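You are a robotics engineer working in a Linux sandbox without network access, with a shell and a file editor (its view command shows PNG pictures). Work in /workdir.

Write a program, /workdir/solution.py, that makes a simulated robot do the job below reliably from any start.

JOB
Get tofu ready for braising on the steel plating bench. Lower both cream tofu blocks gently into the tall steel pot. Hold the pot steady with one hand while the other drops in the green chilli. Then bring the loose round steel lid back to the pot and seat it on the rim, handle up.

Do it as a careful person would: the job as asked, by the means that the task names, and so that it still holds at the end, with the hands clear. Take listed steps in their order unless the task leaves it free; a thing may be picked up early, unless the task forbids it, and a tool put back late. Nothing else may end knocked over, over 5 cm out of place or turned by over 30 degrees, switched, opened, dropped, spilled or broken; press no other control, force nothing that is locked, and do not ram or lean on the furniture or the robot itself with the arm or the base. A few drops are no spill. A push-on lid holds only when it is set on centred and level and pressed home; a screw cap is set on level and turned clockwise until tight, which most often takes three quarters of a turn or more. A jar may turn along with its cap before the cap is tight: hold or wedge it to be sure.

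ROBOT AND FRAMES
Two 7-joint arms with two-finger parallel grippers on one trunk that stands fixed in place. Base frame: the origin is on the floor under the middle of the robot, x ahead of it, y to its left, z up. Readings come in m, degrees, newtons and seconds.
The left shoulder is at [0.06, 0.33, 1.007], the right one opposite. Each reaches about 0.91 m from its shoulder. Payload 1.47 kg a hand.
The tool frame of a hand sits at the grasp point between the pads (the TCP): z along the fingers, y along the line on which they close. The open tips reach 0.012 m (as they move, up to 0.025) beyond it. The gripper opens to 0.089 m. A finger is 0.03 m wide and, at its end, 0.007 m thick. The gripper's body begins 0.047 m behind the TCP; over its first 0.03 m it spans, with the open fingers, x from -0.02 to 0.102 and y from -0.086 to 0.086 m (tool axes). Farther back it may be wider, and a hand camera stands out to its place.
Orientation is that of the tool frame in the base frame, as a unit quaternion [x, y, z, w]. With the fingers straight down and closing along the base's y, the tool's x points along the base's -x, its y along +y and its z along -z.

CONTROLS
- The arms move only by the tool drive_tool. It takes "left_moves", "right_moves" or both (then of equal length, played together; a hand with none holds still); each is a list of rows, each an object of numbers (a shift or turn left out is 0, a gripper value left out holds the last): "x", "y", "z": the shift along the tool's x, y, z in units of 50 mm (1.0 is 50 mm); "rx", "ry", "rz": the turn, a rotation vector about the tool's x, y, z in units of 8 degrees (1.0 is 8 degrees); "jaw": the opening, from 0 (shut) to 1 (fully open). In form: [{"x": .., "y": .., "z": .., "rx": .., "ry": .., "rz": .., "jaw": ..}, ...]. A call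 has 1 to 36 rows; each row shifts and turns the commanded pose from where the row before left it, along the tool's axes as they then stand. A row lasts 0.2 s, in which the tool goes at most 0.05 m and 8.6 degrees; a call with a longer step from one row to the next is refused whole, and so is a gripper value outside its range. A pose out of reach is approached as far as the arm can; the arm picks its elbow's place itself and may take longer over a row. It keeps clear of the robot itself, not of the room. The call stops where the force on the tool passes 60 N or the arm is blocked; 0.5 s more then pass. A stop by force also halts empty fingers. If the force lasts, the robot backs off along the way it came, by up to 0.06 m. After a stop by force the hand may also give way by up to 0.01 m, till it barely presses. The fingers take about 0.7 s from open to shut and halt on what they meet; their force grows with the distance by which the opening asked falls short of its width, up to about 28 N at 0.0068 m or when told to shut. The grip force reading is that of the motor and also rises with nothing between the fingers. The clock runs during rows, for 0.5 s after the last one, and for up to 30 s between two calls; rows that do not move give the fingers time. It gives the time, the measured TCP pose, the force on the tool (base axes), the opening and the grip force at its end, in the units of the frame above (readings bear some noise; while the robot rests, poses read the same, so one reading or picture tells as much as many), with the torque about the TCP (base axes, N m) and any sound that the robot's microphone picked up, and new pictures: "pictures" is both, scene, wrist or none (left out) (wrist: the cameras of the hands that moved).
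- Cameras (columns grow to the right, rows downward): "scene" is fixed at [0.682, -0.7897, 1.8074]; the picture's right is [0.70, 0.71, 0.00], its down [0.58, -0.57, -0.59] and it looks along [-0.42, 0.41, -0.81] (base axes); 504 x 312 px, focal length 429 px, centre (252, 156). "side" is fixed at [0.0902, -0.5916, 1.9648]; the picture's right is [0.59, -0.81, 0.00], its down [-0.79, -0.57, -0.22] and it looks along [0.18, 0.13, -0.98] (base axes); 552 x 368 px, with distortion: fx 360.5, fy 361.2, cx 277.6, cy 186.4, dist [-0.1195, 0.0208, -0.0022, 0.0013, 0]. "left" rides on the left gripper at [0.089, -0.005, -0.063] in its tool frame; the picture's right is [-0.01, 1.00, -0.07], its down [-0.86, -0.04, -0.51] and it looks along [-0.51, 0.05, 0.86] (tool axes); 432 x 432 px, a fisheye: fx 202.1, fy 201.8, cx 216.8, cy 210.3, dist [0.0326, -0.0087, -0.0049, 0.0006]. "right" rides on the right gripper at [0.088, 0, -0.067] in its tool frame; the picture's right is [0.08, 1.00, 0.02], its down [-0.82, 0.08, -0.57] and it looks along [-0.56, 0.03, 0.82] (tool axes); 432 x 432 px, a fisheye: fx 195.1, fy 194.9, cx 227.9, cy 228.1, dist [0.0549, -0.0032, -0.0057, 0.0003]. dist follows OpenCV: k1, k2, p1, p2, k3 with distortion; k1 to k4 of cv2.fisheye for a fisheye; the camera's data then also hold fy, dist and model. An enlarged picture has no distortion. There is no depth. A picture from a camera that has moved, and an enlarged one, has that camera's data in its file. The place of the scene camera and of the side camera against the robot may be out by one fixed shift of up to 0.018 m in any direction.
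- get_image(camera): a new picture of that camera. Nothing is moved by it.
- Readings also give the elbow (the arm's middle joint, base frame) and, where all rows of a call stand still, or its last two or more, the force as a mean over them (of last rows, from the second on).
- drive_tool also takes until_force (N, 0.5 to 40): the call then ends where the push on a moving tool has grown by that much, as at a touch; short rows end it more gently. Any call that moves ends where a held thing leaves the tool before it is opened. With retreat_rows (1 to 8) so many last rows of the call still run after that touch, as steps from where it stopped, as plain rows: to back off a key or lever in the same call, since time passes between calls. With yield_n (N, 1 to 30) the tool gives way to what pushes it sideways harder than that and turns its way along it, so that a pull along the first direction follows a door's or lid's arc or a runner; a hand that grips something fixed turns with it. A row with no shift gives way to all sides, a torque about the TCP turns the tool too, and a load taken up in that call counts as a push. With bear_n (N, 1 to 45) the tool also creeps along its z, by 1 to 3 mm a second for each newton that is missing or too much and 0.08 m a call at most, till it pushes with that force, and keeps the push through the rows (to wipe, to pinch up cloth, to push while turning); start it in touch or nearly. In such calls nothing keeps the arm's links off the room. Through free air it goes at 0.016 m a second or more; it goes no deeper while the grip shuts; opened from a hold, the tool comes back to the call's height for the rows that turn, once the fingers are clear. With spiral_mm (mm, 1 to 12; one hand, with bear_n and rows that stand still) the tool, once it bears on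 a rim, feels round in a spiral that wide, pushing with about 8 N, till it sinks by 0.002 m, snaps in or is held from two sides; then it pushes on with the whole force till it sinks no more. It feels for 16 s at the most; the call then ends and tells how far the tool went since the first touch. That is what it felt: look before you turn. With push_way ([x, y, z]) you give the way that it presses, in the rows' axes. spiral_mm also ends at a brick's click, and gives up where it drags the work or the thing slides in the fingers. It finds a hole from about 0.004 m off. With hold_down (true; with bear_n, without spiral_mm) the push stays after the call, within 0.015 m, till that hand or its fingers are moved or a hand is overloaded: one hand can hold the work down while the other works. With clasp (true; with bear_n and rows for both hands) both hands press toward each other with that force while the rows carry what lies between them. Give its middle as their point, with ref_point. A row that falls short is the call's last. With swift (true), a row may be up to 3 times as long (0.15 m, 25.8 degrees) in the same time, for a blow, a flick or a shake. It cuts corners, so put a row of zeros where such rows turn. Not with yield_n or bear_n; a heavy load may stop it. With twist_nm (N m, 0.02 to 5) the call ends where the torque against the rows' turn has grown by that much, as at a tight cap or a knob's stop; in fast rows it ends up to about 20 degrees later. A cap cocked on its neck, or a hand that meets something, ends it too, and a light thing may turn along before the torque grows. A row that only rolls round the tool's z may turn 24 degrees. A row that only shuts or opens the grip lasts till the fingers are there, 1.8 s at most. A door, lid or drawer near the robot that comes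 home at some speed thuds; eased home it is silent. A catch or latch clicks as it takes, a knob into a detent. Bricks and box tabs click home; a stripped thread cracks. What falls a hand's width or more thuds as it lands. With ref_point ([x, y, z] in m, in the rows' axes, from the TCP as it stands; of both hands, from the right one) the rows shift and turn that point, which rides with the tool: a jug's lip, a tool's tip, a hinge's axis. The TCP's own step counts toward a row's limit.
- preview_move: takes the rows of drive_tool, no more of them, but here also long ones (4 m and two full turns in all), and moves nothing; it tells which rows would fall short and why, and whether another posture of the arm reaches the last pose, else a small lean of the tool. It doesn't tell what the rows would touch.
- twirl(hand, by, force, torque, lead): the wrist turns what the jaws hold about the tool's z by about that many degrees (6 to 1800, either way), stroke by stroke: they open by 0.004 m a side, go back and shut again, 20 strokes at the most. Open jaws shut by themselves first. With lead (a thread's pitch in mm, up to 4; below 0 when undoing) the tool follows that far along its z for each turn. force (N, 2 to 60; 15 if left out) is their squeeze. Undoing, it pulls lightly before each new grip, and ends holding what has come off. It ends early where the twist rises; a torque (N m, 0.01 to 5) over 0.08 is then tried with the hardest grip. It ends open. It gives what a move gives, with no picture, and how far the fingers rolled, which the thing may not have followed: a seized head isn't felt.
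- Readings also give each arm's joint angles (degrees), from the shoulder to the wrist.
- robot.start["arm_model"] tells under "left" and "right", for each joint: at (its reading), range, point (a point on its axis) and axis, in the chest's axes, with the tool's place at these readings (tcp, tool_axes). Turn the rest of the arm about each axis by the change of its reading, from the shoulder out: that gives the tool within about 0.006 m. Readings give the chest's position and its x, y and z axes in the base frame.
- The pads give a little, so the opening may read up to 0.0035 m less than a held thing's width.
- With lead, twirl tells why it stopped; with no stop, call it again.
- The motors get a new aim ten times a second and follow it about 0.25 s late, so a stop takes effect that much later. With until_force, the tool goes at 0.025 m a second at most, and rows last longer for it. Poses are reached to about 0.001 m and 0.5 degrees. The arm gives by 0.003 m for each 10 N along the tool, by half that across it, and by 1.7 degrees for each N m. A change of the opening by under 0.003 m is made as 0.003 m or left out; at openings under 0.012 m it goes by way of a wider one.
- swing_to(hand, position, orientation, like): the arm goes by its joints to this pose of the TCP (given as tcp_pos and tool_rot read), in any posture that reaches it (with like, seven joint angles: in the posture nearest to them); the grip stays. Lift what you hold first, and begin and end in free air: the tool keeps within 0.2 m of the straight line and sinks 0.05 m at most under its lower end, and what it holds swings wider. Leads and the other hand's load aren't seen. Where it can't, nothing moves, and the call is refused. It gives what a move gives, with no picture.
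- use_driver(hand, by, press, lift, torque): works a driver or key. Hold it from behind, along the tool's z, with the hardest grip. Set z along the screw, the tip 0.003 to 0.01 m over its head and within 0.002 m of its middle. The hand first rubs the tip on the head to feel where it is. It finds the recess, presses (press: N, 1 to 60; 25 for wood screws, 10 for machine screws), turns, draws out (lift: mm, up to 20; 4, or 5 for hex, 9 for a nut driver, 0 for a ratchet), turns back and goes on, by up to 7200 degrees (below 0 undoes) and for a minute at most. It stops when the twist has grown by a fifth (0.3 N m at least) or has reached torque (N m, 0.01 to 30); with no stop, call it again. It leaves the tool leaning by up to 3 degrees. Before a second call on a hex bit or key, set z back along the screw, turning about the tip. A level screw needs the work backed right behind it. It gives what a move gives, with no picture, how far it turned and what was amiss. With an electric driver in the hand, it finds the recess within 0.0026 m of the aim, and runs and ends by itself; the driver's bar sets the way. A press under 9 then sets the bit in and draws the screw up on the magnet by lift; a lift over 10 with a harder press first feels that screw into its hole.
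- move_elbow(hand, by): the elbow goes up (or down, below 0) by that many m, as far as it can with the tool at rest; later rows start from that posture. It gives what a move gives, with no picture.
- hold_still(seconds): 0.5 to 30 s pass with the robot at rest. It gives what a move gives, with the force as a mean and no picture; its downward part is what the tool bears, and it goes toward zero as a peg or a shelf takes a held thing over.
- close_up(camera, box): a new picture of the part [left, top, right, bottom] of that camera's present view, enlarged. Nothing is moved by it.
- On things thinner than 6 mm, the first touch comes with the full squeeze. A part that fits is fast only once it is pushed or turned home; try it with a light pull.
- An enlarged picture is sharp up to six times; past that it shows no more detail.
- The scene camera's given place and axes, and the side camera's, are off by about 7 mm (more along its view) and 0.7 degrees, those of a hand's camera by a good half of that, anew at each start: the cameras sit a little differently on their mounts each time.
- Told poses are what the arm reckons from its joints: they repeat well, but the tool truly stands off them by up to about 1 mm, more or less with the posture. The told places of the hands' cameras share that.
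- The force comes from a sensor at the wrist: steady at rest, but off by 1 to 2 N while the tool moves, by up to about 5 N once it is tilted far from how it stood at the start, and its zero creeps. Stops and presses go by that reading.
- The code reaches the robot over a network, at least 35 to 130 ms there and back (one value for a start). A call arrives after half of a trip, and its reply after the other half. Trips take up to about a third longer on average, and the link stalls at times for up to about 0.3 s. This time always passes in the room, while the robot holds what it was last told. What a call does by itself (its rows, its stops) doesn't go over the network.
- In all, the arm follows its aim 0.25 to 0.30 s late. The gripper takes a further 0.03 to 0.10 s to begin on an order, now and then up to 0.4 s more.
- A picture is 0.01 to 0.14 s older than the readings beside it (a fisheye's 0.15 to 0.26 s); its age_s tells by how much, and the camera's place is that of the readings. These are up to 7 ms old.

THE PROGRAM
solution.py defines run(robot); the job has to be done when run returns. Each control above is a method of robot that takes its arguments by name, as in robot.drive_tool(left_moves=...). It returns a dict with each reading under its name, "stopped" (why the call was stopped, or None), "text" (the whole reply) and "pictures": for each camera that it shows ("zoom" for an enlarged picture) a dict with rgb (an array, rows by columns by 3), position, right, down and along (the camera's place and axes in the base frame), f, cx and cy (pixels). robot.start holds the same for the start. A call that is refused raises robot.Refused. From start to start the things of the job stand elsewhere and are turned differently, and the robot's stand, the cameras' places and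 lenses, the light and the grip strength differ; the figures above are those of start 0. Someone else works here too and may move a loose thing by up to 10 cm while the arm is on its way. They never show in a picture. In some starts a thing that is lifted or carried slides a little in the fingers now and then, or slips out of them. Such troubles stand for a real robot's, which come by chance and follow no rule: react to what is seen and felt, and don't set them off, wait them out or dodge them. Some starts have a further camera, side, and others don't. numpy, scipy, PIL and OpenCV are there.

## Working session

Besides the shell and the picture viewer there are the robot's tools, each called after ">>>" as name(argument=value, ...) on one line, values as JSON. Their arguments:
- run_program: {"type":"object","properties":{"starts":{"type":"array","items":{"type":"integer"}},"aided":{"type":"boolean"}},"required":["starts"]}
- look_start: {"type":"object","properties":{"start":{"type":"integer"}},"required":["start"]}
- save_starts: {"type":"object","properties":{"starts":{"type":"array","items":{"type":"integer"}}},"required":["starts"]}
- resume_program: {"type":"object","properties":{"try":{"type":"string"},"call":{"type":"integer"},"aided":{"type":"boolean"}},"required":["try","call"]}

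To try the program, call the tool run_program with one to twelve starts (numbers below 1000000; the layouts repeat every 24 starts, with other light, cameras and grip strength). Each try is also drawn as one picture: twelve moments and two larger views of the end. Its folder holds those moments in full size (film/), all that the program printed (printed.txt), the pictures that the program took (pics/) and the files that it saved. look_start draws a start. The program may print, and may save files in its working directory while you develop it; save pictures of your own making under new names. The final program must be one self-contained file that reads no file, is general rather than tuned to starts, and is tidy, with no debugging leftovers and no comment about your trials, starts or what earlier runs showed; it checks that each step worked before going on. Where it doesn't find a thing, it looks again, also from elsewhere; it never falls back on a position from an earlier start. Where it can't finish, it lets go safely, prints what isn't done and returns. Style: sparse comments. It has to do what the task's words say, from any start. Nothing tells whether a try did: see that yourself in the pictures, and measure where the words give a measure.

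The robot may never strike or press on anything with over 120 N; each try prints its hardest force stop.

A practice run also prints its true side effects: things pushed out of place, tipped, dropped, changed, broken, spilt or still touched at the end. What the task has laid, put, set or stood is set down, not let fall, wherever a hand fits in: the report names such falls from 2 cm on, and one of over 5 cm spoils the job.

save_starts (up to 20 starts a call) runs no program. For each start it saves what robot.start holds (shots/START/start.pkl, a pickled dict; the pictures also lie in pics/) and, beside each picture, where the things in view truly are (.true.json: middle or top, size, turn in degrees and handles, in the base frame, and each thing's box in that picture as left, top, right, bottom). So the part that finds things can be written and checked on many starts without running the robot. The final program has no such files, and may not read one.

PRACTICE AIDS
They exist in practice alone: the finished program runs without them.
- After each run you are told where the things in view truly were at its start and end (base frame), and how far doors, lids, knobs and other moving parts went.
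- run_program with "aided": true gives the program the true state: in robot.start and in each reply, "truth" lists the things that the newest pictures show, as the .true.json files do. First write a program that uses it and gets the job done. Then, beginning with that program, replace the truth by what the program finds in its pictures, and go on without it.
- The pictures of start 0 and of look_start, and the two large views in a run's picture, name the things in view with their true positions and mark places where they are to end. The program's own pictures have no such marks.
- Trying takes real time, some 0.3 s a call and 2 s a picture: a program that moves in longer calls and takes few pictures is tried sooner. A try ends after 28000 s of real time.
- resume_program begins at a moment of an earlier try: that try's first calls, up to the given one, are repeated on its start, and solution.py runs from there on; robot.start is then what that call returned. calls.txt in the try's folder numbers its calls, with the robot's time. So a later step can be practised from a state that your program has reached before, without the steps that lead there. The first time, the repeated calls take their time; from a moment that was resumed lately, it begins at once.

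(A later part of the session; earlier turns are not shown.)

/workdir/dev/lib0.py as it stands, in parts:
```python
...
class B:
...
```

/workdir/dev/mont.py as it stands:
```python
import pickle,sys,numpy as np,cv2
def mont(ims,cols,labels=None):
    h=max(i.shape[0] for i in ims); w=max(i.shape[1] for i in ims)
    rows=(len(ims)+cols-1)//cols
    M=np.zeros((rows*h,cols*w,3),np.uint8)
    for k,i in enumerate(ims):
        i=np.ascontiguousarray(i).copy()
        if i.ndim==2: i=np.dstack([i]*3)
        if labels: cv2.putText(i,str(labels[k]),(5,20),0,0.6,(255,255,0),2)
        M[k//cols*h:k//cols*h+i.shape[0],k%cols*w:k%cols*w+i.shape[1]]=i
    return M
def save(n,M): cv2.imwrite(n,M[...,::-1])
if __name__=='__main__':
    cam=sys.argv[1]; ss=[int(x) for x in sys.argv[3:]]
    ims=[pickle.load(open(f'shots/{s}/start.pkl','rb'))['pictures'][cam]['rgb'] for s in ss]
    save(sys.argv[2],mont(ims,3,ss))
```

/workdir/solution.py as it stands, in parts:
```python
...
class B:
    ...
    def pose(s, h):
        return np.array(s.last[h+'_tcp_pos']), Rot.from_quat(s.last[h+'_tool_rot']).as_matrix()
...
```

>>> run_program(starts=[134,135,136,137,138,139,140,141,142,143], aided=true)

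```text
start 134: the program ran to its end; ended at 63 s after 44 calls; force stops 0; side effects: none; picture: runs/011_start134/film.png
truly, at the start (base frame, m): tofu block middle [0.565, -0.299, 0.827]; soup pot middle [0.384, -0.392, 0.902], turned -111.0 degrees; tofu block middle [0.648, -0.2, 0.829]; chilli middle [0.588, -0.092, 0.822], turned -142.0 degrees; pot lid middle [0.12, -0.682, 0.832], turned 57.0 degrees
truly, at the end (base frame, m): tofu block middle [0.565, -0.299, 0.827]; soup pot middle [0.384, -0.392, 0.902], turned -111.0 degrees; tofu block middle [0.648, -0.2, 0.829]; chilli middle [0.588, -0.092, 0.822], turned -142.0 degrees; pot lid middle [0.12, -0.682, 0.832], turned 57.0 degrees; steamed bun middle [0.265, -0.866, 0.832]; takeaway tray middle [0.399, -0.694, 0.836], turned -136.0 degrees; takeaway tray middle [0.399, -0.694, 0.83], turned -136.0 degrees; steamed bun middle [0.248, -0.942, 0.832]; bun tray middle [0.269, -0.917, 0.822], turned 139.0 degrees; steamed bun middle [0.32, -0.915, 0.832]; dinner plate middle [0.251, -0.634, 0.647], turned 170.0 degrees; dinner plate middle [0.251, -0.634, 0.636], turned -16.0 degrees; dinner plate middle [0.251, -0.634, 0.625], turned 129.0 degrees
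truly, parts that move: induction plate heat dial turns from 210 (shut) to 0 (open) degrees: 210 at the start, 210 to 210 on the way, 210 at the end

start 135: the program ran to its end; ended at 62 s after 44 calls; force stops 0; side effects: none; picture: runs/011_start135/film.png
truly, at the start (base frame, m): tofu block middle [0.532, -0.344, 0.83]; soup pot middle [0.464, -0.538, 0.905], turned 147.0 degrees; tofu block middle [0.624, -0.252, 0.83]; chilli middle [0.535, -0.226, 0.825], turned 175.0 degrees; pot lid middle [0.003, -0.708, 0.835], turned 132.0 degrees
truly, at the end (base frame, m): tofu block middle [0.532, -0.344, 0.83]; soup pot middle [0.464, -0.538, 0.905], turned 147.0 degrees; tofu block middle [0.624, -0.252, 0.83]; chilli middle [0.535, -0.226, 0.825], turned 175.0 degrees; pot lid middle [0.003, -0.708, 0.835], turned 132.0 degrees; steamed bun middle [0.178, -0.88, 0.835]; steamed bun middle [0.153, -0.953, 0.835]; bun tray middle [0.177, -0.931, 0.825], turned 133.0 degrees; takeaway tray middle [0.317, -0.765, 0.839], turned -137.0 degrees; steamed bun middle [0.228, -0.934, 0.835]; takeaway tray middle [0.317, -0.765, 0.833], turned -137.0 degrees; dinner plate middle [0.146, -0.605, 0.661], turned 176.0 degrees; dinner plate middle [0.146, -0.606, 0.65], turned -179.0 degrees; rice cooker lid latch middle [-0.186, -1.048, 0.855], turned to -0.0 degrees (shut 0.0, open 20.0); dinner plate middle [0.146, -0.606, 0.639], turned -5.0 degrees
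truly, parts that move: induction plate heat dial turns from 210 (shut) to 0 (open) degrees: 210 at the start, 210 to 210 on the way, 210 at the end; rice cooker lid latch turns from 0 (shut) to 20 (open) degrees: -0 at the start, -0 to -0 on the way, -0 at the end

start 136: the program ran to its end; ended at 52 s after 37 calls; force stops 0; side effects: none; picture: runs/011_start136/film.png
truly, at the start (base frame, m): tofu block middle [0.706, -0.182, 0.826]; soup pot middle [0.538, -0.264, 0.901], turned -167.0 degrees; tofu block middle [0.797, -0.091, 0.827]; chilli middle [0.707, -0.029, 0.821], turned 128.0 degrees; pot lid middle [0.272, -0.491, 0.832], turned -42.0 degrees
truly, at the end (base frame, m): tofu block middle [0.706, -0.182, 0.826]; soup pot middle [0.538, -0.264, 0.901], turned -167.0 degrees; tofu block middle [0.797, -0.091, 0.827]; chilli middle [0.707, -0.029, 0.821], turned 128.0 degrees; pot lid middle [0.272, -0.491, 0.832], turned -42.0 degrees; steamed bun middle [0.37, -0.729, 0.831]; takeaway tray middle [0.528, -0.572, 0.835], turned -130.0 degrees; takeaway tray middle [0.528, -0.572, 0.829], turned -130.0 degrees; bun tray middle [0.372, -0.78, 0.821], turned 135.0 degrees; steamed bun middle [0.348, -0.803, 0.831]; steamed bun middle [0.423, -0.781, 0.831]; dinner plate middle [0.34, -0.491, 0.657], turned 133.0 degrees; dinner plate middle [0.339, -0.491, 0.646], turned 139.0 degrees; dinner plate middle [0.339, -0.491, 0.635], turned -47.0 degrees; dinner plate middle [0.339, -0.491, 0.624], turned 98.0 degrees; dinner plate middle [0.339, -0.492, 0.613], turned -101.0 degrees
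truly, parts that move: induction plate heat dial turns from 210 (shut) to 0 (open) degrees: 210 at the start, 210 to 210 on the way, 210 at the end

start 137: the program ran to its end; ended at 62 s after 44 calls; force stops 0; side effects: none; picture: runs/011_start137/film.png
truly, at the start (base frame, m): tofu block middle [0.521, -0.342, 0.841]; soup pot middle [0.424, -0.532, 0.916], turned 113.0 degrees; tofu block middle [0.615, -0.251, 0.841]; chilli middle [0.301, -0.364, 0.836], turned 3.0 degrees; pot lid middle [0.115, -0.644, 0.846], turned 74.0 degrees
truly, at the end (base frame, m): tofu block middle [0.521, -0.342, 0.841]; soup pot middle [0.388, -0.478, 0.916], turned 113.0 degrees; tofu block middle [0.615, -0.251, 0.841]; chilli middle [0.301, -0.364, 0.836], turned 3.0 degrees; pot lid middle [0.115, -0.644, 0.846], turned 74.0 degrees; takeaway tray middle [0.309, -0.765, 0.85], turned -136.0 degrees; takeaway tray middle [0.309, -0.765, 0.844], turned -136.0 degrees; steamed bun middle [0.17, -0.88, 0.845]; bun tray middle [0.171, -0.931, 0.836], turned 134.0 degrees; steamed bun middle [0.221, -0.934, 0.845]; steamed bun middle [0.147, -0.954, 0.845]; dinner plate middle [0.166, -0.594, 0.671], turned 80.0 degrees; dinner plate middle [0.165, -0.593, 0.66], turned 85.0 degrees; dinner plate middle [0.165, -0.593, 0.649], turned -101.0 degrees; dinner plate middle [0.165, -0.594, 0.639], turned 44.0 degrees; fried spring roll middle [0.388, -0.91, 0.84], turned 137.0 degrees
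truly, parts that move: induction plate heat dial turns from 210 (shut) to 0 (open) degrees: 210 at the start, 210 to 210 on the way, 210 at the end

start 138: the program ran to its end; ended at 64 s after 44 calls; force stops 0; side effects: none; picture: runs/011_start138/film.png
truly, at the start (base frame, m): tofu block middle [0.531, -0.388, 0.826]; soup pot middle [0.434, -0.552, 0.901], turned 139.0 degrees; tofu block middle [0.621, -0.294, 0.827]; chilli middle [0.574, -0.16, 0.821], turned 47.0 degrees; pot lid middle [0.192, -0.633, 0.831], turned 160.0 degrees
truly, at the end (base frame, m): tofu block middle [0.531, -0.388, 0.826]; soup pot middle [0.434, -0.552, 0.901], turned 139.0 degrees; tofu block middle [0.621, -0.294, 0.827]; chilli middle [0.574, -0.16, 0.821], turned 47.0 degrees; pot lid middle [0.192, -0.633, 0.831], turned 160.0 degrees; takeaway tray middle [0.322, -0.783, 0.835], turned -138.0 degrees; takeaway tray middle [0.322, -0.783, 0.829], turned -138.0 degrees; steamed bun middle [0.193, -0.934, 0.831]; dinner plate middle [0.186, -0.725, 0.657], turned 177.0 degrees; dinner plate middle [0.186, -0.725, 0.646], turned -178.0 degrees; steamed bun middle [0.245, -0.987, 0.831]; dinner plate middle [0.186, -0.725, 0.635], turned -4.0 degrees; bun tray middle [0.194, -0.985, 0.821], turned 135.0 degrees; dinner plate middle [0.186, -0.725, 0.624], turned 141.0 degrees; steamed bun middle [0.171, -1.008, 0.831]; fried spring roll middle [0.458, -0.913, 0.826], turned 132.0 degrees
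truly, parts that move: induction plate heat dial turns from 210 (shut) to 0 (open) degrees: 210 at the start, 210 to 210 on the way, 210 at the end

start 139: the program ran to its end; ended at 63 s after 44 calls; force stops 0; side effects: none; picture: runs/011_start139/film.png
truly, at the start (base frame, m): tofu block middle [0.5, -0.433, 0.83]; soup pot middle [0.415, -0.613, 0.905], turned 104.0 degrees; tofu block middle [0.597, -0.347, 0.831]; chilli middle [0.292, -0.469, 0.825], turned 42.0 degrees; pot lid middle [0.081, -0.67, 0.835], turned -156.0 degrees
truly, at the end (base frame, m): tofu block middle [0.5, -0.433, 0.83]; soup pot middle [0.415, -0.613, 0.905], turned 104.0 degrees; tofu block middle [0.597, -0.347, 0.831]; chilli middle [0.292, -0.469, 0.825], turned 42.0 degrees; pot lid middle [0.081, -0.67, 0.835], turned -156.0 degrees; takeaway tray middle [0.249, -0.796, 0.839], turned -141.0 degrees; takeaway tray middle [0.249, -0.796, 0.833], turned -141.0 degrees; steamed bun middle [0.123, -0.953, 0.835]; dinner plate middle [0.143, -0.647, 0.661], turned 165.0 degrees; dinner plate middle [0.143, -0.647, 0.65], turned 171.0 degrees; bun tray middle [0.121, -1.004, 0.825], turned 131.0 degrees; steamed bun middle [0.172, -1.009, 0.835]; dinner plate middle [0.143, -0.648, 0.639], turned -15.0 degrees; steamed bun middle [0.096, -1.025, 0.835]; dinner plate middle [0.143, -0.647, 0.628], turned 130.0 degrees; fried spring roll middle [0.302, -0.97, 0.83], turned 112.0 degrees
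truly, parts that move: induction plate heat dial turns from 210 (shut) to 0 (open) degrees: 210 at the start, 210 to 210 on the way, 210 at the end

start 140: the program ran to its end; ended at 65 s after 44 calls; force stops 0; side effects: none; picture: runs/011_start140/film.png
truly, at the start (base frame, m): tofu block middle [0.471, -0.379, 0.837]; soup pot middle [0.305, -0.457, 0.912], turned -141.0 degrees; tofu block middle [0.558, -0.283, 0.837]; chilli middle [0.442, -0.274, 0.832], turned -164.0 degrees; pot lid middle [0.047, -0.764, 0.842], turned 33.0 degrees
truly, at the end (base frame, m): tofu block middle [0.471, -0.379, 0.837]; soup pot middle [0.305, -0.457, 0.912], turned -141.0 degrees; tofu block middle [0.558, -0.283, 0.837]; chilli middle [0.442, -0.274, 0.832], turned -164.0 degrees; pot lid middle [0.047, -0.764, 0.842], turned 33.0 degrees; steamed bun middle [0.159, -0.941, 0.842]; takeaway tray middle [0.277, -0.76, 0.846], turned -95.0 degrees; takeaway tray middle [0.277, -0.76, 0.84], turned -95.0 degrees; steamed bun middle [0.141, -1.016, 0.842]; bun tray middle [0.163, -0.992, 0.832], turned 138.0 degrees; steamed bun middle [0.214, -0.991, 0.842]; dinner plate middle [0.167, -0.707, 0.646], turned -76.0 degrees; fried spring roll middle [0.379, -0.955, 0.837], turned 141.0 degrees; dinner plate middle [0.167, -0.707, 0.635], turned 69.0 degrees; fried spring roll middle [0.401, -0.931, 0.837], turned 138.0 degrees
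truly, parts that move: induction plate heat dial turns from 210 (shut) to 0 (open) degrees: 210 at the start, 210 to 210 on the way, 210 at the end

start 141: the program ran to its end; ended at 62 s after 44 calls; force stops 0; side effects: none; picture: runs/011_start141/film.png
truly, at the start (base frame, m): tofu block middle [0.348, -0.633, 0.844]; soup pot middle [0.152, -0.574, 0.919], turned 117.0 degrees; tofu block middle [0.477, -0.648, 0.844]; chilli middle [0.596, -0.58, 0.839], turned 58.0 degrees; pot lid middle [-0.066, -0.524, 0.849], turned 176.0 degrees
truly, at the end (base frame, m): tofu block middle [0.348, -0.633, 0.844]; soup pot middle [0.152, -0.574, 0.919], turned 117.0 degrees; tofu block middle [0.477, -0.648, 0.844]; chilli middle [0.596, -0.58, 0.839], turned 58.0 degrees; pot lid middle [-0.066, -0.524, 0.849], turned 176.0 degrees; takeaway tray middle [-0.099, -0.711, 0.853], turned 165.0 degrees; takeaway tray middle [-0.099, -0.711, 0.847], turned 165.0 degrees; steamed bun middle [-0.29, -0.708, 0.849]; steamed bun middle [-0.298, -0.782, 0.849]; bun tray middle [-0.329, -0.741, 0.839], turned 83.0 degrees; steamed bun middle [-0.362, -0.737, 0.849]; fried spring roll middle [-0.108, -0.902, 0.843], turned 80.0 degrees; fried spring roll middle [-0.141, -0.899, 0.843], turned 83.0 degrees
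truly, parts that move: induction plate heat dial turns from 210 (shut) to 0 (open) degrees: 210 at the start, 210 to 210 on the way, 210 at the end

start 142: the program ran to its end; ended at 62 s after 44 calls; force stops 0; side effects: none; picture: runs/011_start142/film.png
truly, at the start (base frame, m): tofu block middle [0.57, -0.284, 0.839]; soup pot middle [0.43, -0.391, 0.915], turned 58.0 degrees; tofu block middle [0.656, -0.186, 0.84]; chilli middle [0.694, -0.07, 0.835], turned 177.0 degrees; pot lid middle [0.234, -0.567, 0.845], turned 61.0 degrees
truly, at the end (base frame, m): tofu block middle [0.57, -0.284, 0.839]; soup pot middle [0.43, -0.391, 0.915], turned 58.0 degrees; tofu block middle [0.656, -0.186, 0.84]; chilli middle [0.694, -0.07, 0.835], turned 177.0 degrees; pot lid middle [0.234, -0.567, 0.845], turned 61.0 degrees; takeaway tray middle [0.404, -0.683, 0.848], turned -123.0 degrees; takeaway tray middle [0.404, -0.683, 0.842], turned -123.0 degrees; steamed bun middle [0.269, -0.852, 0.844]; dinner plate middle [0.232, -0.615, 0.67], turned -172.0 degrees; dinner plate middle [0.231, -0.615, 0.659], turned -167.0 degrees; steamed bun middle [0.325, -0.901, 0.844]; bun tray middle [0.274, -0.903, 0.834], turned 139.0 degrees; dinner plate middle [0.232, -0.616, 0.648], turned 7.0 degrees; steamed bun middle [0.252, -0.927, 0.844]; dinner plate middle [0.232, -0.615, 0.637], turned 152.0 degrees; dinner plate middle [0.232, -0.616, 0.626], turned -46.0 degrees
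truly, parts that move: induction plate heat dial turns from 210 (shut) to 0 (open) degrees: 210 at the start, 210 to 210 on the way, 210 at the end; microwave time dial turns from 0 (shut) to 330 (open) degrees: 0 at the start, 0 to 0 on the way, 0 at the end

start 143: the program ran to its end; ended at 61 s after 44 calls; force stops 0; side effects: none; picture: runs/011_start143/film.png
truly, at the start (base frame, m): tofu block middle [0.559, -0.263, 0.843]; soup pot middle [0.475, -0.398, 0.918], turned -41.0 degrees; tofu block middle [0.638, -0.16, 0.843]; chilli middle [0.624, -0.041, 0.838], turned -172.0 degrees; pot lid middle [0.193, -0.636, 0.848], turned 88.0 degrees
truly, at the end (base frame, m): tofu block middle [0.559, -0.263, 0.843]; soup pot middle [0.475, -0.398, 0.918], turned -41.0 degrees; tofu block middle [0.638, -0.16, 0.843]; chilli middle [0.624, -0.041, 0.838], turned -172.0 degrees; pot lid middle [0.193, -0.636, 0.848], turned 88.0 degrees; takeaway tray middle [0.397, -0.689, 0.852], turned -121.0 degrees; takeaway tray middle [0.397, -0.689, 0.846], turned -121.0 degrees; steamed bun middle [0.286, -0.845, 0.847]; bun tray middle [0.293, -0.895, 0.838], turned 142.0 degrees; steamed bun middle [0.344, -0.891, 0.847]; steamed bun middle [0.273, -0.921, 0.847]; dinner plate middle [0.191, -0.613, 0.674], turned 113.0 degrees; dinner plate middle [0.19, -0.613, 0.663], turned 118.0 degrees; dinner plate middle [0.19, -0.613, 0.652], turned -68.0 degrees; dinner plate middle [0.19, -0.613, 0.641], turned 77.0 degrees; fried spring roll middle [0.506, -0.844, 0.842], turned 145.0 degrees
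truly, parts that move: induction plate heat dial turns from 210 (shut) to 0 (open) degrees: 210 at the start, 210 to 210 on the way, 210 at the end
```

```bash
cd /workdir; ls runs/*/data.pkl | wc -l; grep -v ^swing runs/01*/log.txt | cut -c1-200
```

```text
24
runs/011_start136/log.txt:unreachable tofu1_0
runs/011_start136/log.txt:unreachable tofu1_1
```

```bash
cd /workdir
mkdir -p src; cat > src/10_base.py <<'E'
"""Tofu into the pot, the chilli in while the pot is held, the lid on top.

The hand is too wide to reach the pot's floor with a block that lies flat, so each
block is first stood on its end and then taken by its thin sides.
"""
import itertools
from dataclasses import dataclass, replace

import cv2
import numpy as np
from scipy import ndimage, optimize
from scipy.spatial.transform import Rotation

UP = np.array([0.0, 0.0, 1.0])


class Trouble(Exception):
    """A step went wrong in a way that a fresh look and another try may mend."""


def norm(v):
    return np.linalg.norm(v, axis=-1)


def unit(v):
    return v / np.maximum(norm(v)[..., None], 1e-12)


def heading(yaw):
    a = np.radians(yaw)
    return np.stack([np.cos(a), np.sin(a), np.zeros_like(a)], axis=-1)


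def azimuth(v):
    return float(np.degrees(np.arctan2(v[1], v[0])))


def wrap(angle, period=360):
    return (angle + period / 2) % period - period / 2


def at_height(p, z):
    return np.array([p[0], p[1], z])


def turn(rotvec):
    return Rotation.from_rotvec(rotvec).as_matrix()


def rotvec(R):
    return Rotation.from_matrix(R).as_rotvec()


def pointing_down(yaw, tilt=0.0):
    """Tool axes with the camera's side toward yaw; a positive tilt lifts that side."""
    x = heading(yaw)
    return np.column_stack([x, np.cross(-UP, x), -UP]) @ turn([0, np.radians(tilt), 0])

E
cat > src/20_view.py <<'E'

# ---------------------------------------------------------------- pictures

class View:
    """One picture with its camera. For a hand camera, tool is the TCP's pose."""

    def __init__(self, picture, tool=None, gap=0.089):
        self.rgb = np.ascontiguousarray(picture["rgb"])
        self.model = picture.get("model", "pinhole")
        self.dist = np.array(picture.get("dist", np.zeros(5)), float)
        self.f = np.array([picture["f"], picture.get("fy", picture["f"])], float)
        self.c = np.array([picture["cx"], picture["cy"]], float) - 0.5
        axes = np.column_stack([picture[k] for k in ("right", "down", "along")])
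        self.told = np.array(picture["position"], float), turn(rotvec(axes))
        self.position, self.axes = self.told
        self.tool = tool
        self.clear = self._clear_part(gap)
        image = np.sqrt(cv2.GaussianBlur(self.rgb.astype(np.float32), (0, 0), 0.7) / 255 + 0.01)
        self.gx = cv2.Sobel(image, cv2.CV_32F, 1, 0, scale=1 / 8)
        self.gy = cv2.Sobel(image, cv2.CV_32F, 0, 1, scale=1 / 8)

    def correct(self, mount):
        """Applies the error of the camera's mount: a shift and a turn in tool axes."""
        if self.tool is not None:
            R = self.tool[1]
            self.position = self.told[0] + R @ mount[:3]
            self.axes = turn(R @ mount[3:]) @ self.told[1]
        return self

    def project(self, points):
        q = (points - self.position) @ self.axes
        r = np.maximum(np.hypot(q[..., 0], q[..., 1]), 1e-9)
        angle = np.arctan2(r, q[..., 2])
        if self.model == "fisheye":
            t = np.minimum(angle, 1.45)
            k = self.dist
            xy = q[..., :2] * (t * (1 + t**2 * (k[0] + t**2 * (k[1] + t**2 * (k[2] + t**2 * k[3])))) / r)[..., None]
        else:
            xy = q[..., :2] * (np.tan(np.minimum(angle, 1.2)) / r)[..., None]
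            k1, k2, p1, p2 = self.dist[:4]
            x, y = xy[..., 0], xy[..., 1]
            rr = x * x + y * y
            k = 1 + rr * (k1 + rr * k2)
            xy = np.stack([x * k + 2 * p1 * x * y + p2 * (rr + 2 * x * x),
                           y * k + 2 * p2 * x * y + p1 * (rr + 2 * y * y)], axis=-1)
        return xy * self.f + self.c

    def bearings(self, pixels):
        """Unit rays through pixels, in the camera's axes."""
        xy = ((np.asarray(pixels, float) - self.c) / self.f).reshape(-1, 1, 2)
        if self.model == "fisheye":
            xy = cv2.fisheye.undistortPoints(xy, np.eye(3), self.dist[:4])
        else:
            xy = cv2.undistortPoints(xy, np.eye(3), self.dist)
        return unit(np.c_[xy[:, 0], np.ones(len(xy))])

    def sample(self, image, pixels):
        shape = pixels.shape[:-1]
        flat = pixels.reshape(-1, 2).astype(np.float32)
        width = 1024
        grid = np.resize(flat, (-(-len(flat) // width), width, 2))
        values = cv2.remap(image, grid, None, cv2.INTER_LINEAR)
        return values.reshape(-1, *image.shape[2:])[:len(flat)].reshape(*shape, *image.shape[2:])

    def sees(self, pixels):
        return self.sample(self.clear, pixels) > 0.99

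    def _clear_part(self, gap):
        """1 where the picture shows the room rather than the hand or the lens's border."""
        h, w = self.rgb.shape[:2]
        clear = np.zeros((h, w), np.float32)
        clear[2:-2, 2:-2] = 1
        if self.model == "fisheye":
            v, u = np.mgrid[:h, :w]
            clear[np.hypot(u - self.c[0], v - self.c[1]) > 0.46 * w] = 0
        if self.tool is not None:
            p, R = self.tool
            for low, high in hand_boxes(gap)[:7]:
                grid = np.stack(np.meshgrid(*np.linspace(low - 0.005, high + 0.005, 5).T), -1).reshape(-1, 3)
                hull = cv2.convexHull(self.project(p + grid @ R.T).astype(np.int32))
                cv2.fillConvexPoly(clear, hull, 0)
        return clear


def calibrate(views):
    """The error of a hand camera's mount, from features that several views share."""
    sift = cv2.SIFT_create(contrastThreshold=0.012)
    found = []
    for view in views:
        grey = cv2.cvtColor(view.rgb, cv2.COLOR_RGB2GRAY)
        keys, marks = sift.detectAndCompute(grey, (view.clear * 255).astype(np.uint8))
        if len(keys) > 10:
            pixels = np.array([k.pt for k in keys]) - 0.25
            found.append((view, view.bearings(pixels) @ view.told[1].T @ view.tool[1], marks))
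    pairs = []
    for (a, rays_a, marks_a), (b, rays_b, marks_b) in itertools.combinations(found, 2):
        matches = cv2.BFMatcher().knnMatch(marks_a, marks_b, k=2)
        good = [(m.queryIdx, m.trainIdx) for m, n in matches if m.distance < 0.78 * n.distance]
        if good and norm(a.told[0] - b.told[0]) > 0.05:
            i, j = np.array(good).T
            pairs.append((a, b, rays_a[i], rays_b[j]))

    def misses(mount):
        Q = turn(mount[3:])
        out = []
        for a, b, rays_a, rays_b in pairs:
            u, v = rays_a @ (a.tool[1] @ Q).T, rays_b @ (b.tool[1] @ Q).T
            base = unit(b.told[0] - a.told[0] + (b.tool[1] - a.tool[1]) @ mount[:3])
            across = np.cross(u, base)
            out.append((across * v).sum(1) / np.hypot(norm(across), norm(np.cross(v, base))))
        return np.concatenate(out)

    mount = np.zeros(6)
    if not pairs:
        return mount, 0
    prior = np.array([0.004] * 3 + [0.008] * 3)
    for scale in (0.012, 0.005, 0.002):
        keep = np.abs(misses(mount)) < 4 * scale
        mount = optimize.least_squares(lambda m: np.r_[misses(m)[keep] / scale, m / prior], mount,
                                       loss="cauchy", x_scale=prior).x
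    return mount, int(keep.sum())

E
cat > src/15_hand.py <<'E'

# ---------------------------------------------------------------- the robot's shape

def tip_reach(gap):
    """How far the fingertips stand beyond the TCP at this opening."""
    return np.sqrt(0.055**2 - (gap / 2 - 0.009)**2) - 0.030


def hand_boxes(gap):
    """The hand as boxes in tool axes: pads, fingers, knuckles, body, then camera and fittings."""
    g, tip = gap / 2, tip_reach(gap)
    knuckle = 0.057 + 0.35 * gap
    boxes = []
    for side in (1, -1):
        for x, y, z in [(0.016, (g, g + 0.007), (tip - 0.042, tip)),
                        (0.010, (g, g + 0.015), (tip - 0.056, tip - 0.008)),
                        (0.014, (g, knuckle), (-0.090, tip - 0.050))]:
            y = sorted(side * np.array(y))
            boxes.append(([-x, y[0], z[0]], [x, y[1], z[1]]))
    boxes += [([-0.034, -0.054, -0.160], [0.034, 0.054, -0.048]),
              ([0.072, -0.021, -0.108], [0.113, 0.021, -0.062]),
              ([0.034, -0.008, -0.142], [0.098, 0.008, -0.100]),
              ([-0.059, -0.022, -0.127], [-0.034, 0.022, -0.084]),
              ([-0.042, -0.057, -0.185], [0.042, 0.042, -0.160])]
    return np.array(boxes)

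E
cat > dev/build.sh <<'E'
cd /workdir; cat src/*.py > solution.py
E
cat > dev/common.py <<'E'
import glob,pickle,sys,time
sys.path.insert(0,'/workdir/dev')
from mont import mont,save
for f in sorted(glob.glob('/workdir/src/*.py')): exec(compile(open(f).read(),f,'exec'))
np.set_printoptions(precision=4,suppress=True,linewidth=200)
def load(s):
    d=pickle.load(open(glob.glob(f'/workdir/runs/0*_start{s}/data.pkl')[0],'rb'))
    d['V']={v['tag']:View(v['pic'],v['pose'],0.089) for v in d['views']}
    d['T']=lambda n,tag=None:[t for t in (d['truth'] if tag is None else [v for v in d['views'] if v['tag']==tag][0]['truth']) if t['name']==n]
    return d
E
cat > dev/t_cal.py <<'E'
from common import *
for s in range(120,144,2):
    d=load(s); V=d['V']; t=time.time()
    A=[v for k,v in V.items() if 'survey' in k]; B=[v for k,v in V.items() if 'survey' not in k and 'zoom' not in k]
    out=[calibrate(x) for x in (A,B,A+B)]
    k=np.array([1000]*3+[57.3]*3)
    print(s,' | '.join('%s %d'%((m*k).round(1),n) for m,n in out), round(time.time()-t,1))
ims=[]
for k in ('survey0','tofu0_0_zoom'):
    v=V[k]; im=v.rgb.copy(); im[v.clear<1,0]=200; ims.append(im)
save('../v/a.png',mont(ims,2))
print({k:x for k,x in d['views'][6]['pic'].items() if k!='rgb'}); print({k:x for k,x in d['views'][5]['pic'].items() if k!='rgb'})
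E
cd dev; python3 t_cal.py
```

```text
120 [ 3.   2.7 -4.7 -0.3  0.1  0.1] 428 | [ 4.7  1.8  1.2 -0.3  0.  -0.1] 785 | [ 6.5  2.5 -3.8 -0.2  0.  -0. ] 2263 1.9
122 [ 2.5 -1.6  5.2 -0.3  0.2  0. ] 361 | [ 4.  -2.   0.8 -0.4  0.2  0.1] 577 | [ 2.7 -1.7  3.8 -0.4  0.2  0.1] 1566 1.7
124 [-2.1 -1.9  7.3 -0.2  0.1  0.4] 239 | [ 1.3 -2.6  0.3 -0.4  0.1  0.4] 460 | [-2.  -1.8  7.7 -0.3  0.2  0.5] 1251 1.8
126 [ 0.1  3.2  0.5  0.  -0.2 -0.3] 554 | [ 1.1  3.6  0.8  0.  -0.3 -0.3] 691 | [ 1.1  3.7  0.9  0.  -0.3 -0.3] 2073 1.7
128 [-0.6  0.2  0.4 -0.1  0.2 -0. ] 265 | [ 3.3  0.1  0.6 -0.2  0.2  0.1] 548 | [ 3.2  0.5  0.7 -0.1  0.2  0.1] 1453 1.7
130 [ 1.5 -1.6 -3.5 -0.1 -0.2  0.2] 405 | [ 1.9 -1.1  0.8 -0.  -0.3  0.2] 551 | [ 3.3 -1.4 -2.1 -0.1 -0.3  0.2] 1896 2.0
132 [ 0.5  0.2 -2.2 -0.1 -0.1  0.2] 471 | [ 1.6 -1.1  0.4 -0.1 -0.1  0.2] 649 | [ 2.9 -0.3 -1.9 -0.1 -0.1  0.3] 2064 1.7
134 [ 1.3  1.6  7.9  0.3 -0.4  0. ] 399 | [ 7.7  0.7  0.5  0.2 -0.4 -0.1] 756 | [ 4.8  1.6  7.2  0.3 -0.4 -0. ] 2187 1.8
136 [-2.1  3.1 -2.5  0.5  0.1 -0.1] 418 | [-2.3  2.8 -0.5  0.5  0.1 -0.3] 381 | [-2.6  3.2 -2.5  0.5  0.1 -0.2] 1704 1.5
138 [-0.4  2.3  0.6  0.1 -0.3  0.4] 435 | [ 2.2  1.9  0.9  0.1 -0.3  0.3] 1003 | [ 2.1  2.3  0.8  0.1 -0.3  0.4] 2691 2.0
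140 [ 0.2  3.2 -2.9 -0.4 -0.2  0.5] 699 | [-0.5  2.3  0.1 -0.4 -0.2  0.5] 768 | [-0.2  2.8 -1.1 -0.4 -0.2  0.5] 2721 2.0
142 [ 5.2  3.8 -1.   0.1 -0.1 -0.1] 342 | [ 6.   4.2  0.1  0.1 -0.1 -0.2] 656 | [ 6.2  4.2 -0.5  0.1 -0.  -0.2] 1769 2.0
{'position': array([ 0.6022, -0.2451,  1.1537]), 'right': array([ 0.8402, -0.5415, -0.0296]), 'down': array([-0.5179, -0.8173,  0.2525]), 'along': array([-0.1609, -0.1969, -0.9671]), 'f': 367.1, 'cx': 226.2, 'cy': 238.4, 'age_s': 0.203}
{'position': array([ 0.6022, -0.2451,  1.1537]), 'right': array([ 0.8402, -0.5415, -0.0296]), 'down': array([-0.5179, -0.8173,  0.2525]), 'along': array([-0.1609, -0.1968, -0.9671]), 'f': 178.5, 'cx': 219.7, 'cy': 218.2, 'fy': 178.3, 'dist': array([ 0.0849, -0.0061, -0.0032,  0.001 ]), 'model': 'fisheye', 'age_s': 0.223}
```

View /workdir/v/a.png

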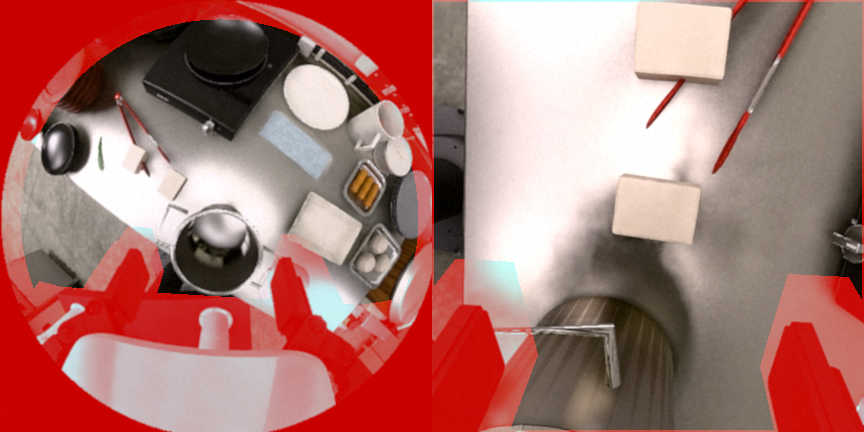

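```bash
cd /workdir
python3 - <<'E'
s=open('/workdir/src/20_view.py').read()
s=s.replace('''        image = np.sqrt(cv2.GaussianBlur(self.rgb.astype(np.float32), (0, 0), 0.7) / 255 + 0.01)
        self.gx = cv2.Sobel(image, cv2.CV_32F, 1, 0, scale=1 / 8)
        self.gy = cv2.Sobel(image, cv2.CV_32F, 0, 1, scale=1 / 8)
''','''        self.tone = np.sqrt(cv2.GaussianBlur(self.rgb.astype(np.float32), (0, 0), 0.6) / 255 + 0.01)
        self.tensor = structure(self.tone, 0.7)
        self.grain = 2 * np.percentile((self.tensor[..., 0] + self.tensor[..., 2])[self.clear > 0], 35) + 1e-5
''')
s=s.replace('''class View:''','''def structure(image, blur):
    gx = cv2.Sobel(image, cv2.CV_32F, 1, 0, scale=1 / 8)
    gy = cv2.Sobel(image, cv2.CV_32F, 0, 1, scale=1 / 8)
    return cv2.GaussianBlur(np.dstack([(gx * gx).mean(2), (gx * gy).mean(2), (gy * gy).mean(2)]), (0, 0), blur)


class View:''')
s=s.replace('''    def sample(self, image, pixels):
        shape = pixels.shape[:-1]
        flat = pixels.reshape(-1, 2).astype(np.float32)
        width = 1024
        grid = np.resize(flat, (-(-len(flat) // width), width, 2))
        values = cv2.remap(image, grid, None, cv2.INTER_LINEAR)
        return values.reshape(-1, *image.shape[2:])[:len(flat)].reshape(*shape, *image.shape[2:])

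    def sees(self, pixels):
        return self.sample(self.clear, pixels) > 0.99
''','''    @staticmethod
    def sample(image, pixels):
        grid = pixels.reshape(-1, *pixels.shape[-2:]).astype(np.float32)
        return cv2.remap(image, grid, None, cv2.INTER_LINEAR).reshape(pixels.shape[:-1] + image.shape[2:])

    def sees(self, points, pot=None, pixels=None):
        seen = self.sample(self.clear, self.project(points) if pixels is None else pixels) > 0.99
        return seen if pot is None else seen & ~pot.hides(self.position, points)

    def edges(self, points, tangents, power=1.0, pot=None):
        """How well an edge in the picture runs along each tangent, and whether it is in view."""
        pixels = self.project(points)
        t = unit(self.project(points + 0.001 * tangents) - pixels)
        J = self.sample(self.tensor, pixels) / self.grain
        total = J[..., 0] + J[..., 2]
        along = J[..., 0] * t[..., 0]**2 + 2 * J[..., 1] * t[..., 0] * t[..., 1] + J[..., 2] * t[..., 1]**2
        seen = self.sees(points, pot, pixels)
        return seen * (total - 2 * along) / (total + 2)**power, seen
''')
open('/workdir/src/20_view.py','w').write(s)
E
cat > dev/t_ortho.py <<'E'
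from common import *
# measure handle geometry: average rectified pictures in the object's frame
def rect(v,c,yaw,z,half,res=0.0008):
    a=np.arange(-half,half,res); A,B=np.meshgrid(a,a)
    P=at_height(c,z)+A[...,None]*heading(yaw)+B[...,None]*heading(yaw+90)
    px=v.project(P); im=v.sample(v.rgb,px); e=v.sample(np.sqrt((v.tensor[...,0]+v.tensor[...,2])/v.grain),px); return im,np.minimum(e,12),v.sees(P)
acc={}
for s in range(120,144):
    d=load(s); V=d['V']
    m,n=calibrate(list(V.values()))
    pickle.dump(m,open(f'/tmp/mount{s}.pkl','wb'))
    for k,v in V.items():
        v.correct(m)
        for name,dz,half in (('soup pot',0.145,0.14),('soup pot',0.18,0.14),('pot lid',0.035,0.14),('pot lid',0.003,0.14)):
            T=d['T'](name,k)
            if not T or ('pot' in name[-3:])!=('survey' in k) or (name=='pot lid' and 'lid' not in k): continue
            t=T[0]; im,e,ok=rect(v,t['centre'],t['yaw'],t['foot_top_z'][0]+dz,half)
            a=acc.setdefault((name,dz),[0,0]); a[0]=a[0]+e*ok; a[1]=a[1]+ok
ims=[]
for k,(a,n) in acc.items():
    im=a/np.maximum(n,1); im=(255*im/im.max()).astype('u1'); im=np.dstack([im]*3)
    for g in np.arange(-0.12,0.121,0.02):
        i=int((g+0.14)/0.0008); im[i,::4]=(0,200,255); im[::4,i]=(0,200,255)
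    ims.append(im)
    if 'pot' in k[0][-3:] and k[1]==0.18 or k[1]==0.003:
        x=np.arange(-0.14,0.14,0.0008); r=np.hypot(*np.meshgrid(x,x)); e=a/np.maximum(n,1)
        print(k,[(round(q*1000),round(float(e[abs(r-q)<0.0005].mean()),1)) for q in np.arange(0.068,0.088,0.001)])
save('../v/a.png',mont(ims,4,list(acc)))
E
cd dev; python3 t_ortho.py
```

```text
('soup pot', 0.18) [(68, 2.6), (69, 3.5), (70, 4.8), (71, 6.5), (72, 8.1), (73, 9.3), (74, 9.7), (75, 9.5), (76, 8.7), (77, 7.4), (78, 6.3), (79, 5.5), (80, 5.1), (81, 5.0), (82, 4.9), (83, 4.6), (84, 4.1), (85, 3.5), (86, 2.9), (87, 2.5)]
('pot lid', 0.003) [(68, 0.7), (69, 0.8), (70, 0.8), (71, 0.8), (72, 0.8), (73, 0.8), (74, 0.9), (75, 0.9), (76, 1.0), (77, 1.2), (78, 1.5), (79, 2.3), (80, 3.3), (81, 3.9), (82, 4.0), (83, 3.5), (84, 2.5), (85, 1.6), (86, 1.2), (87, 1.0)]
```

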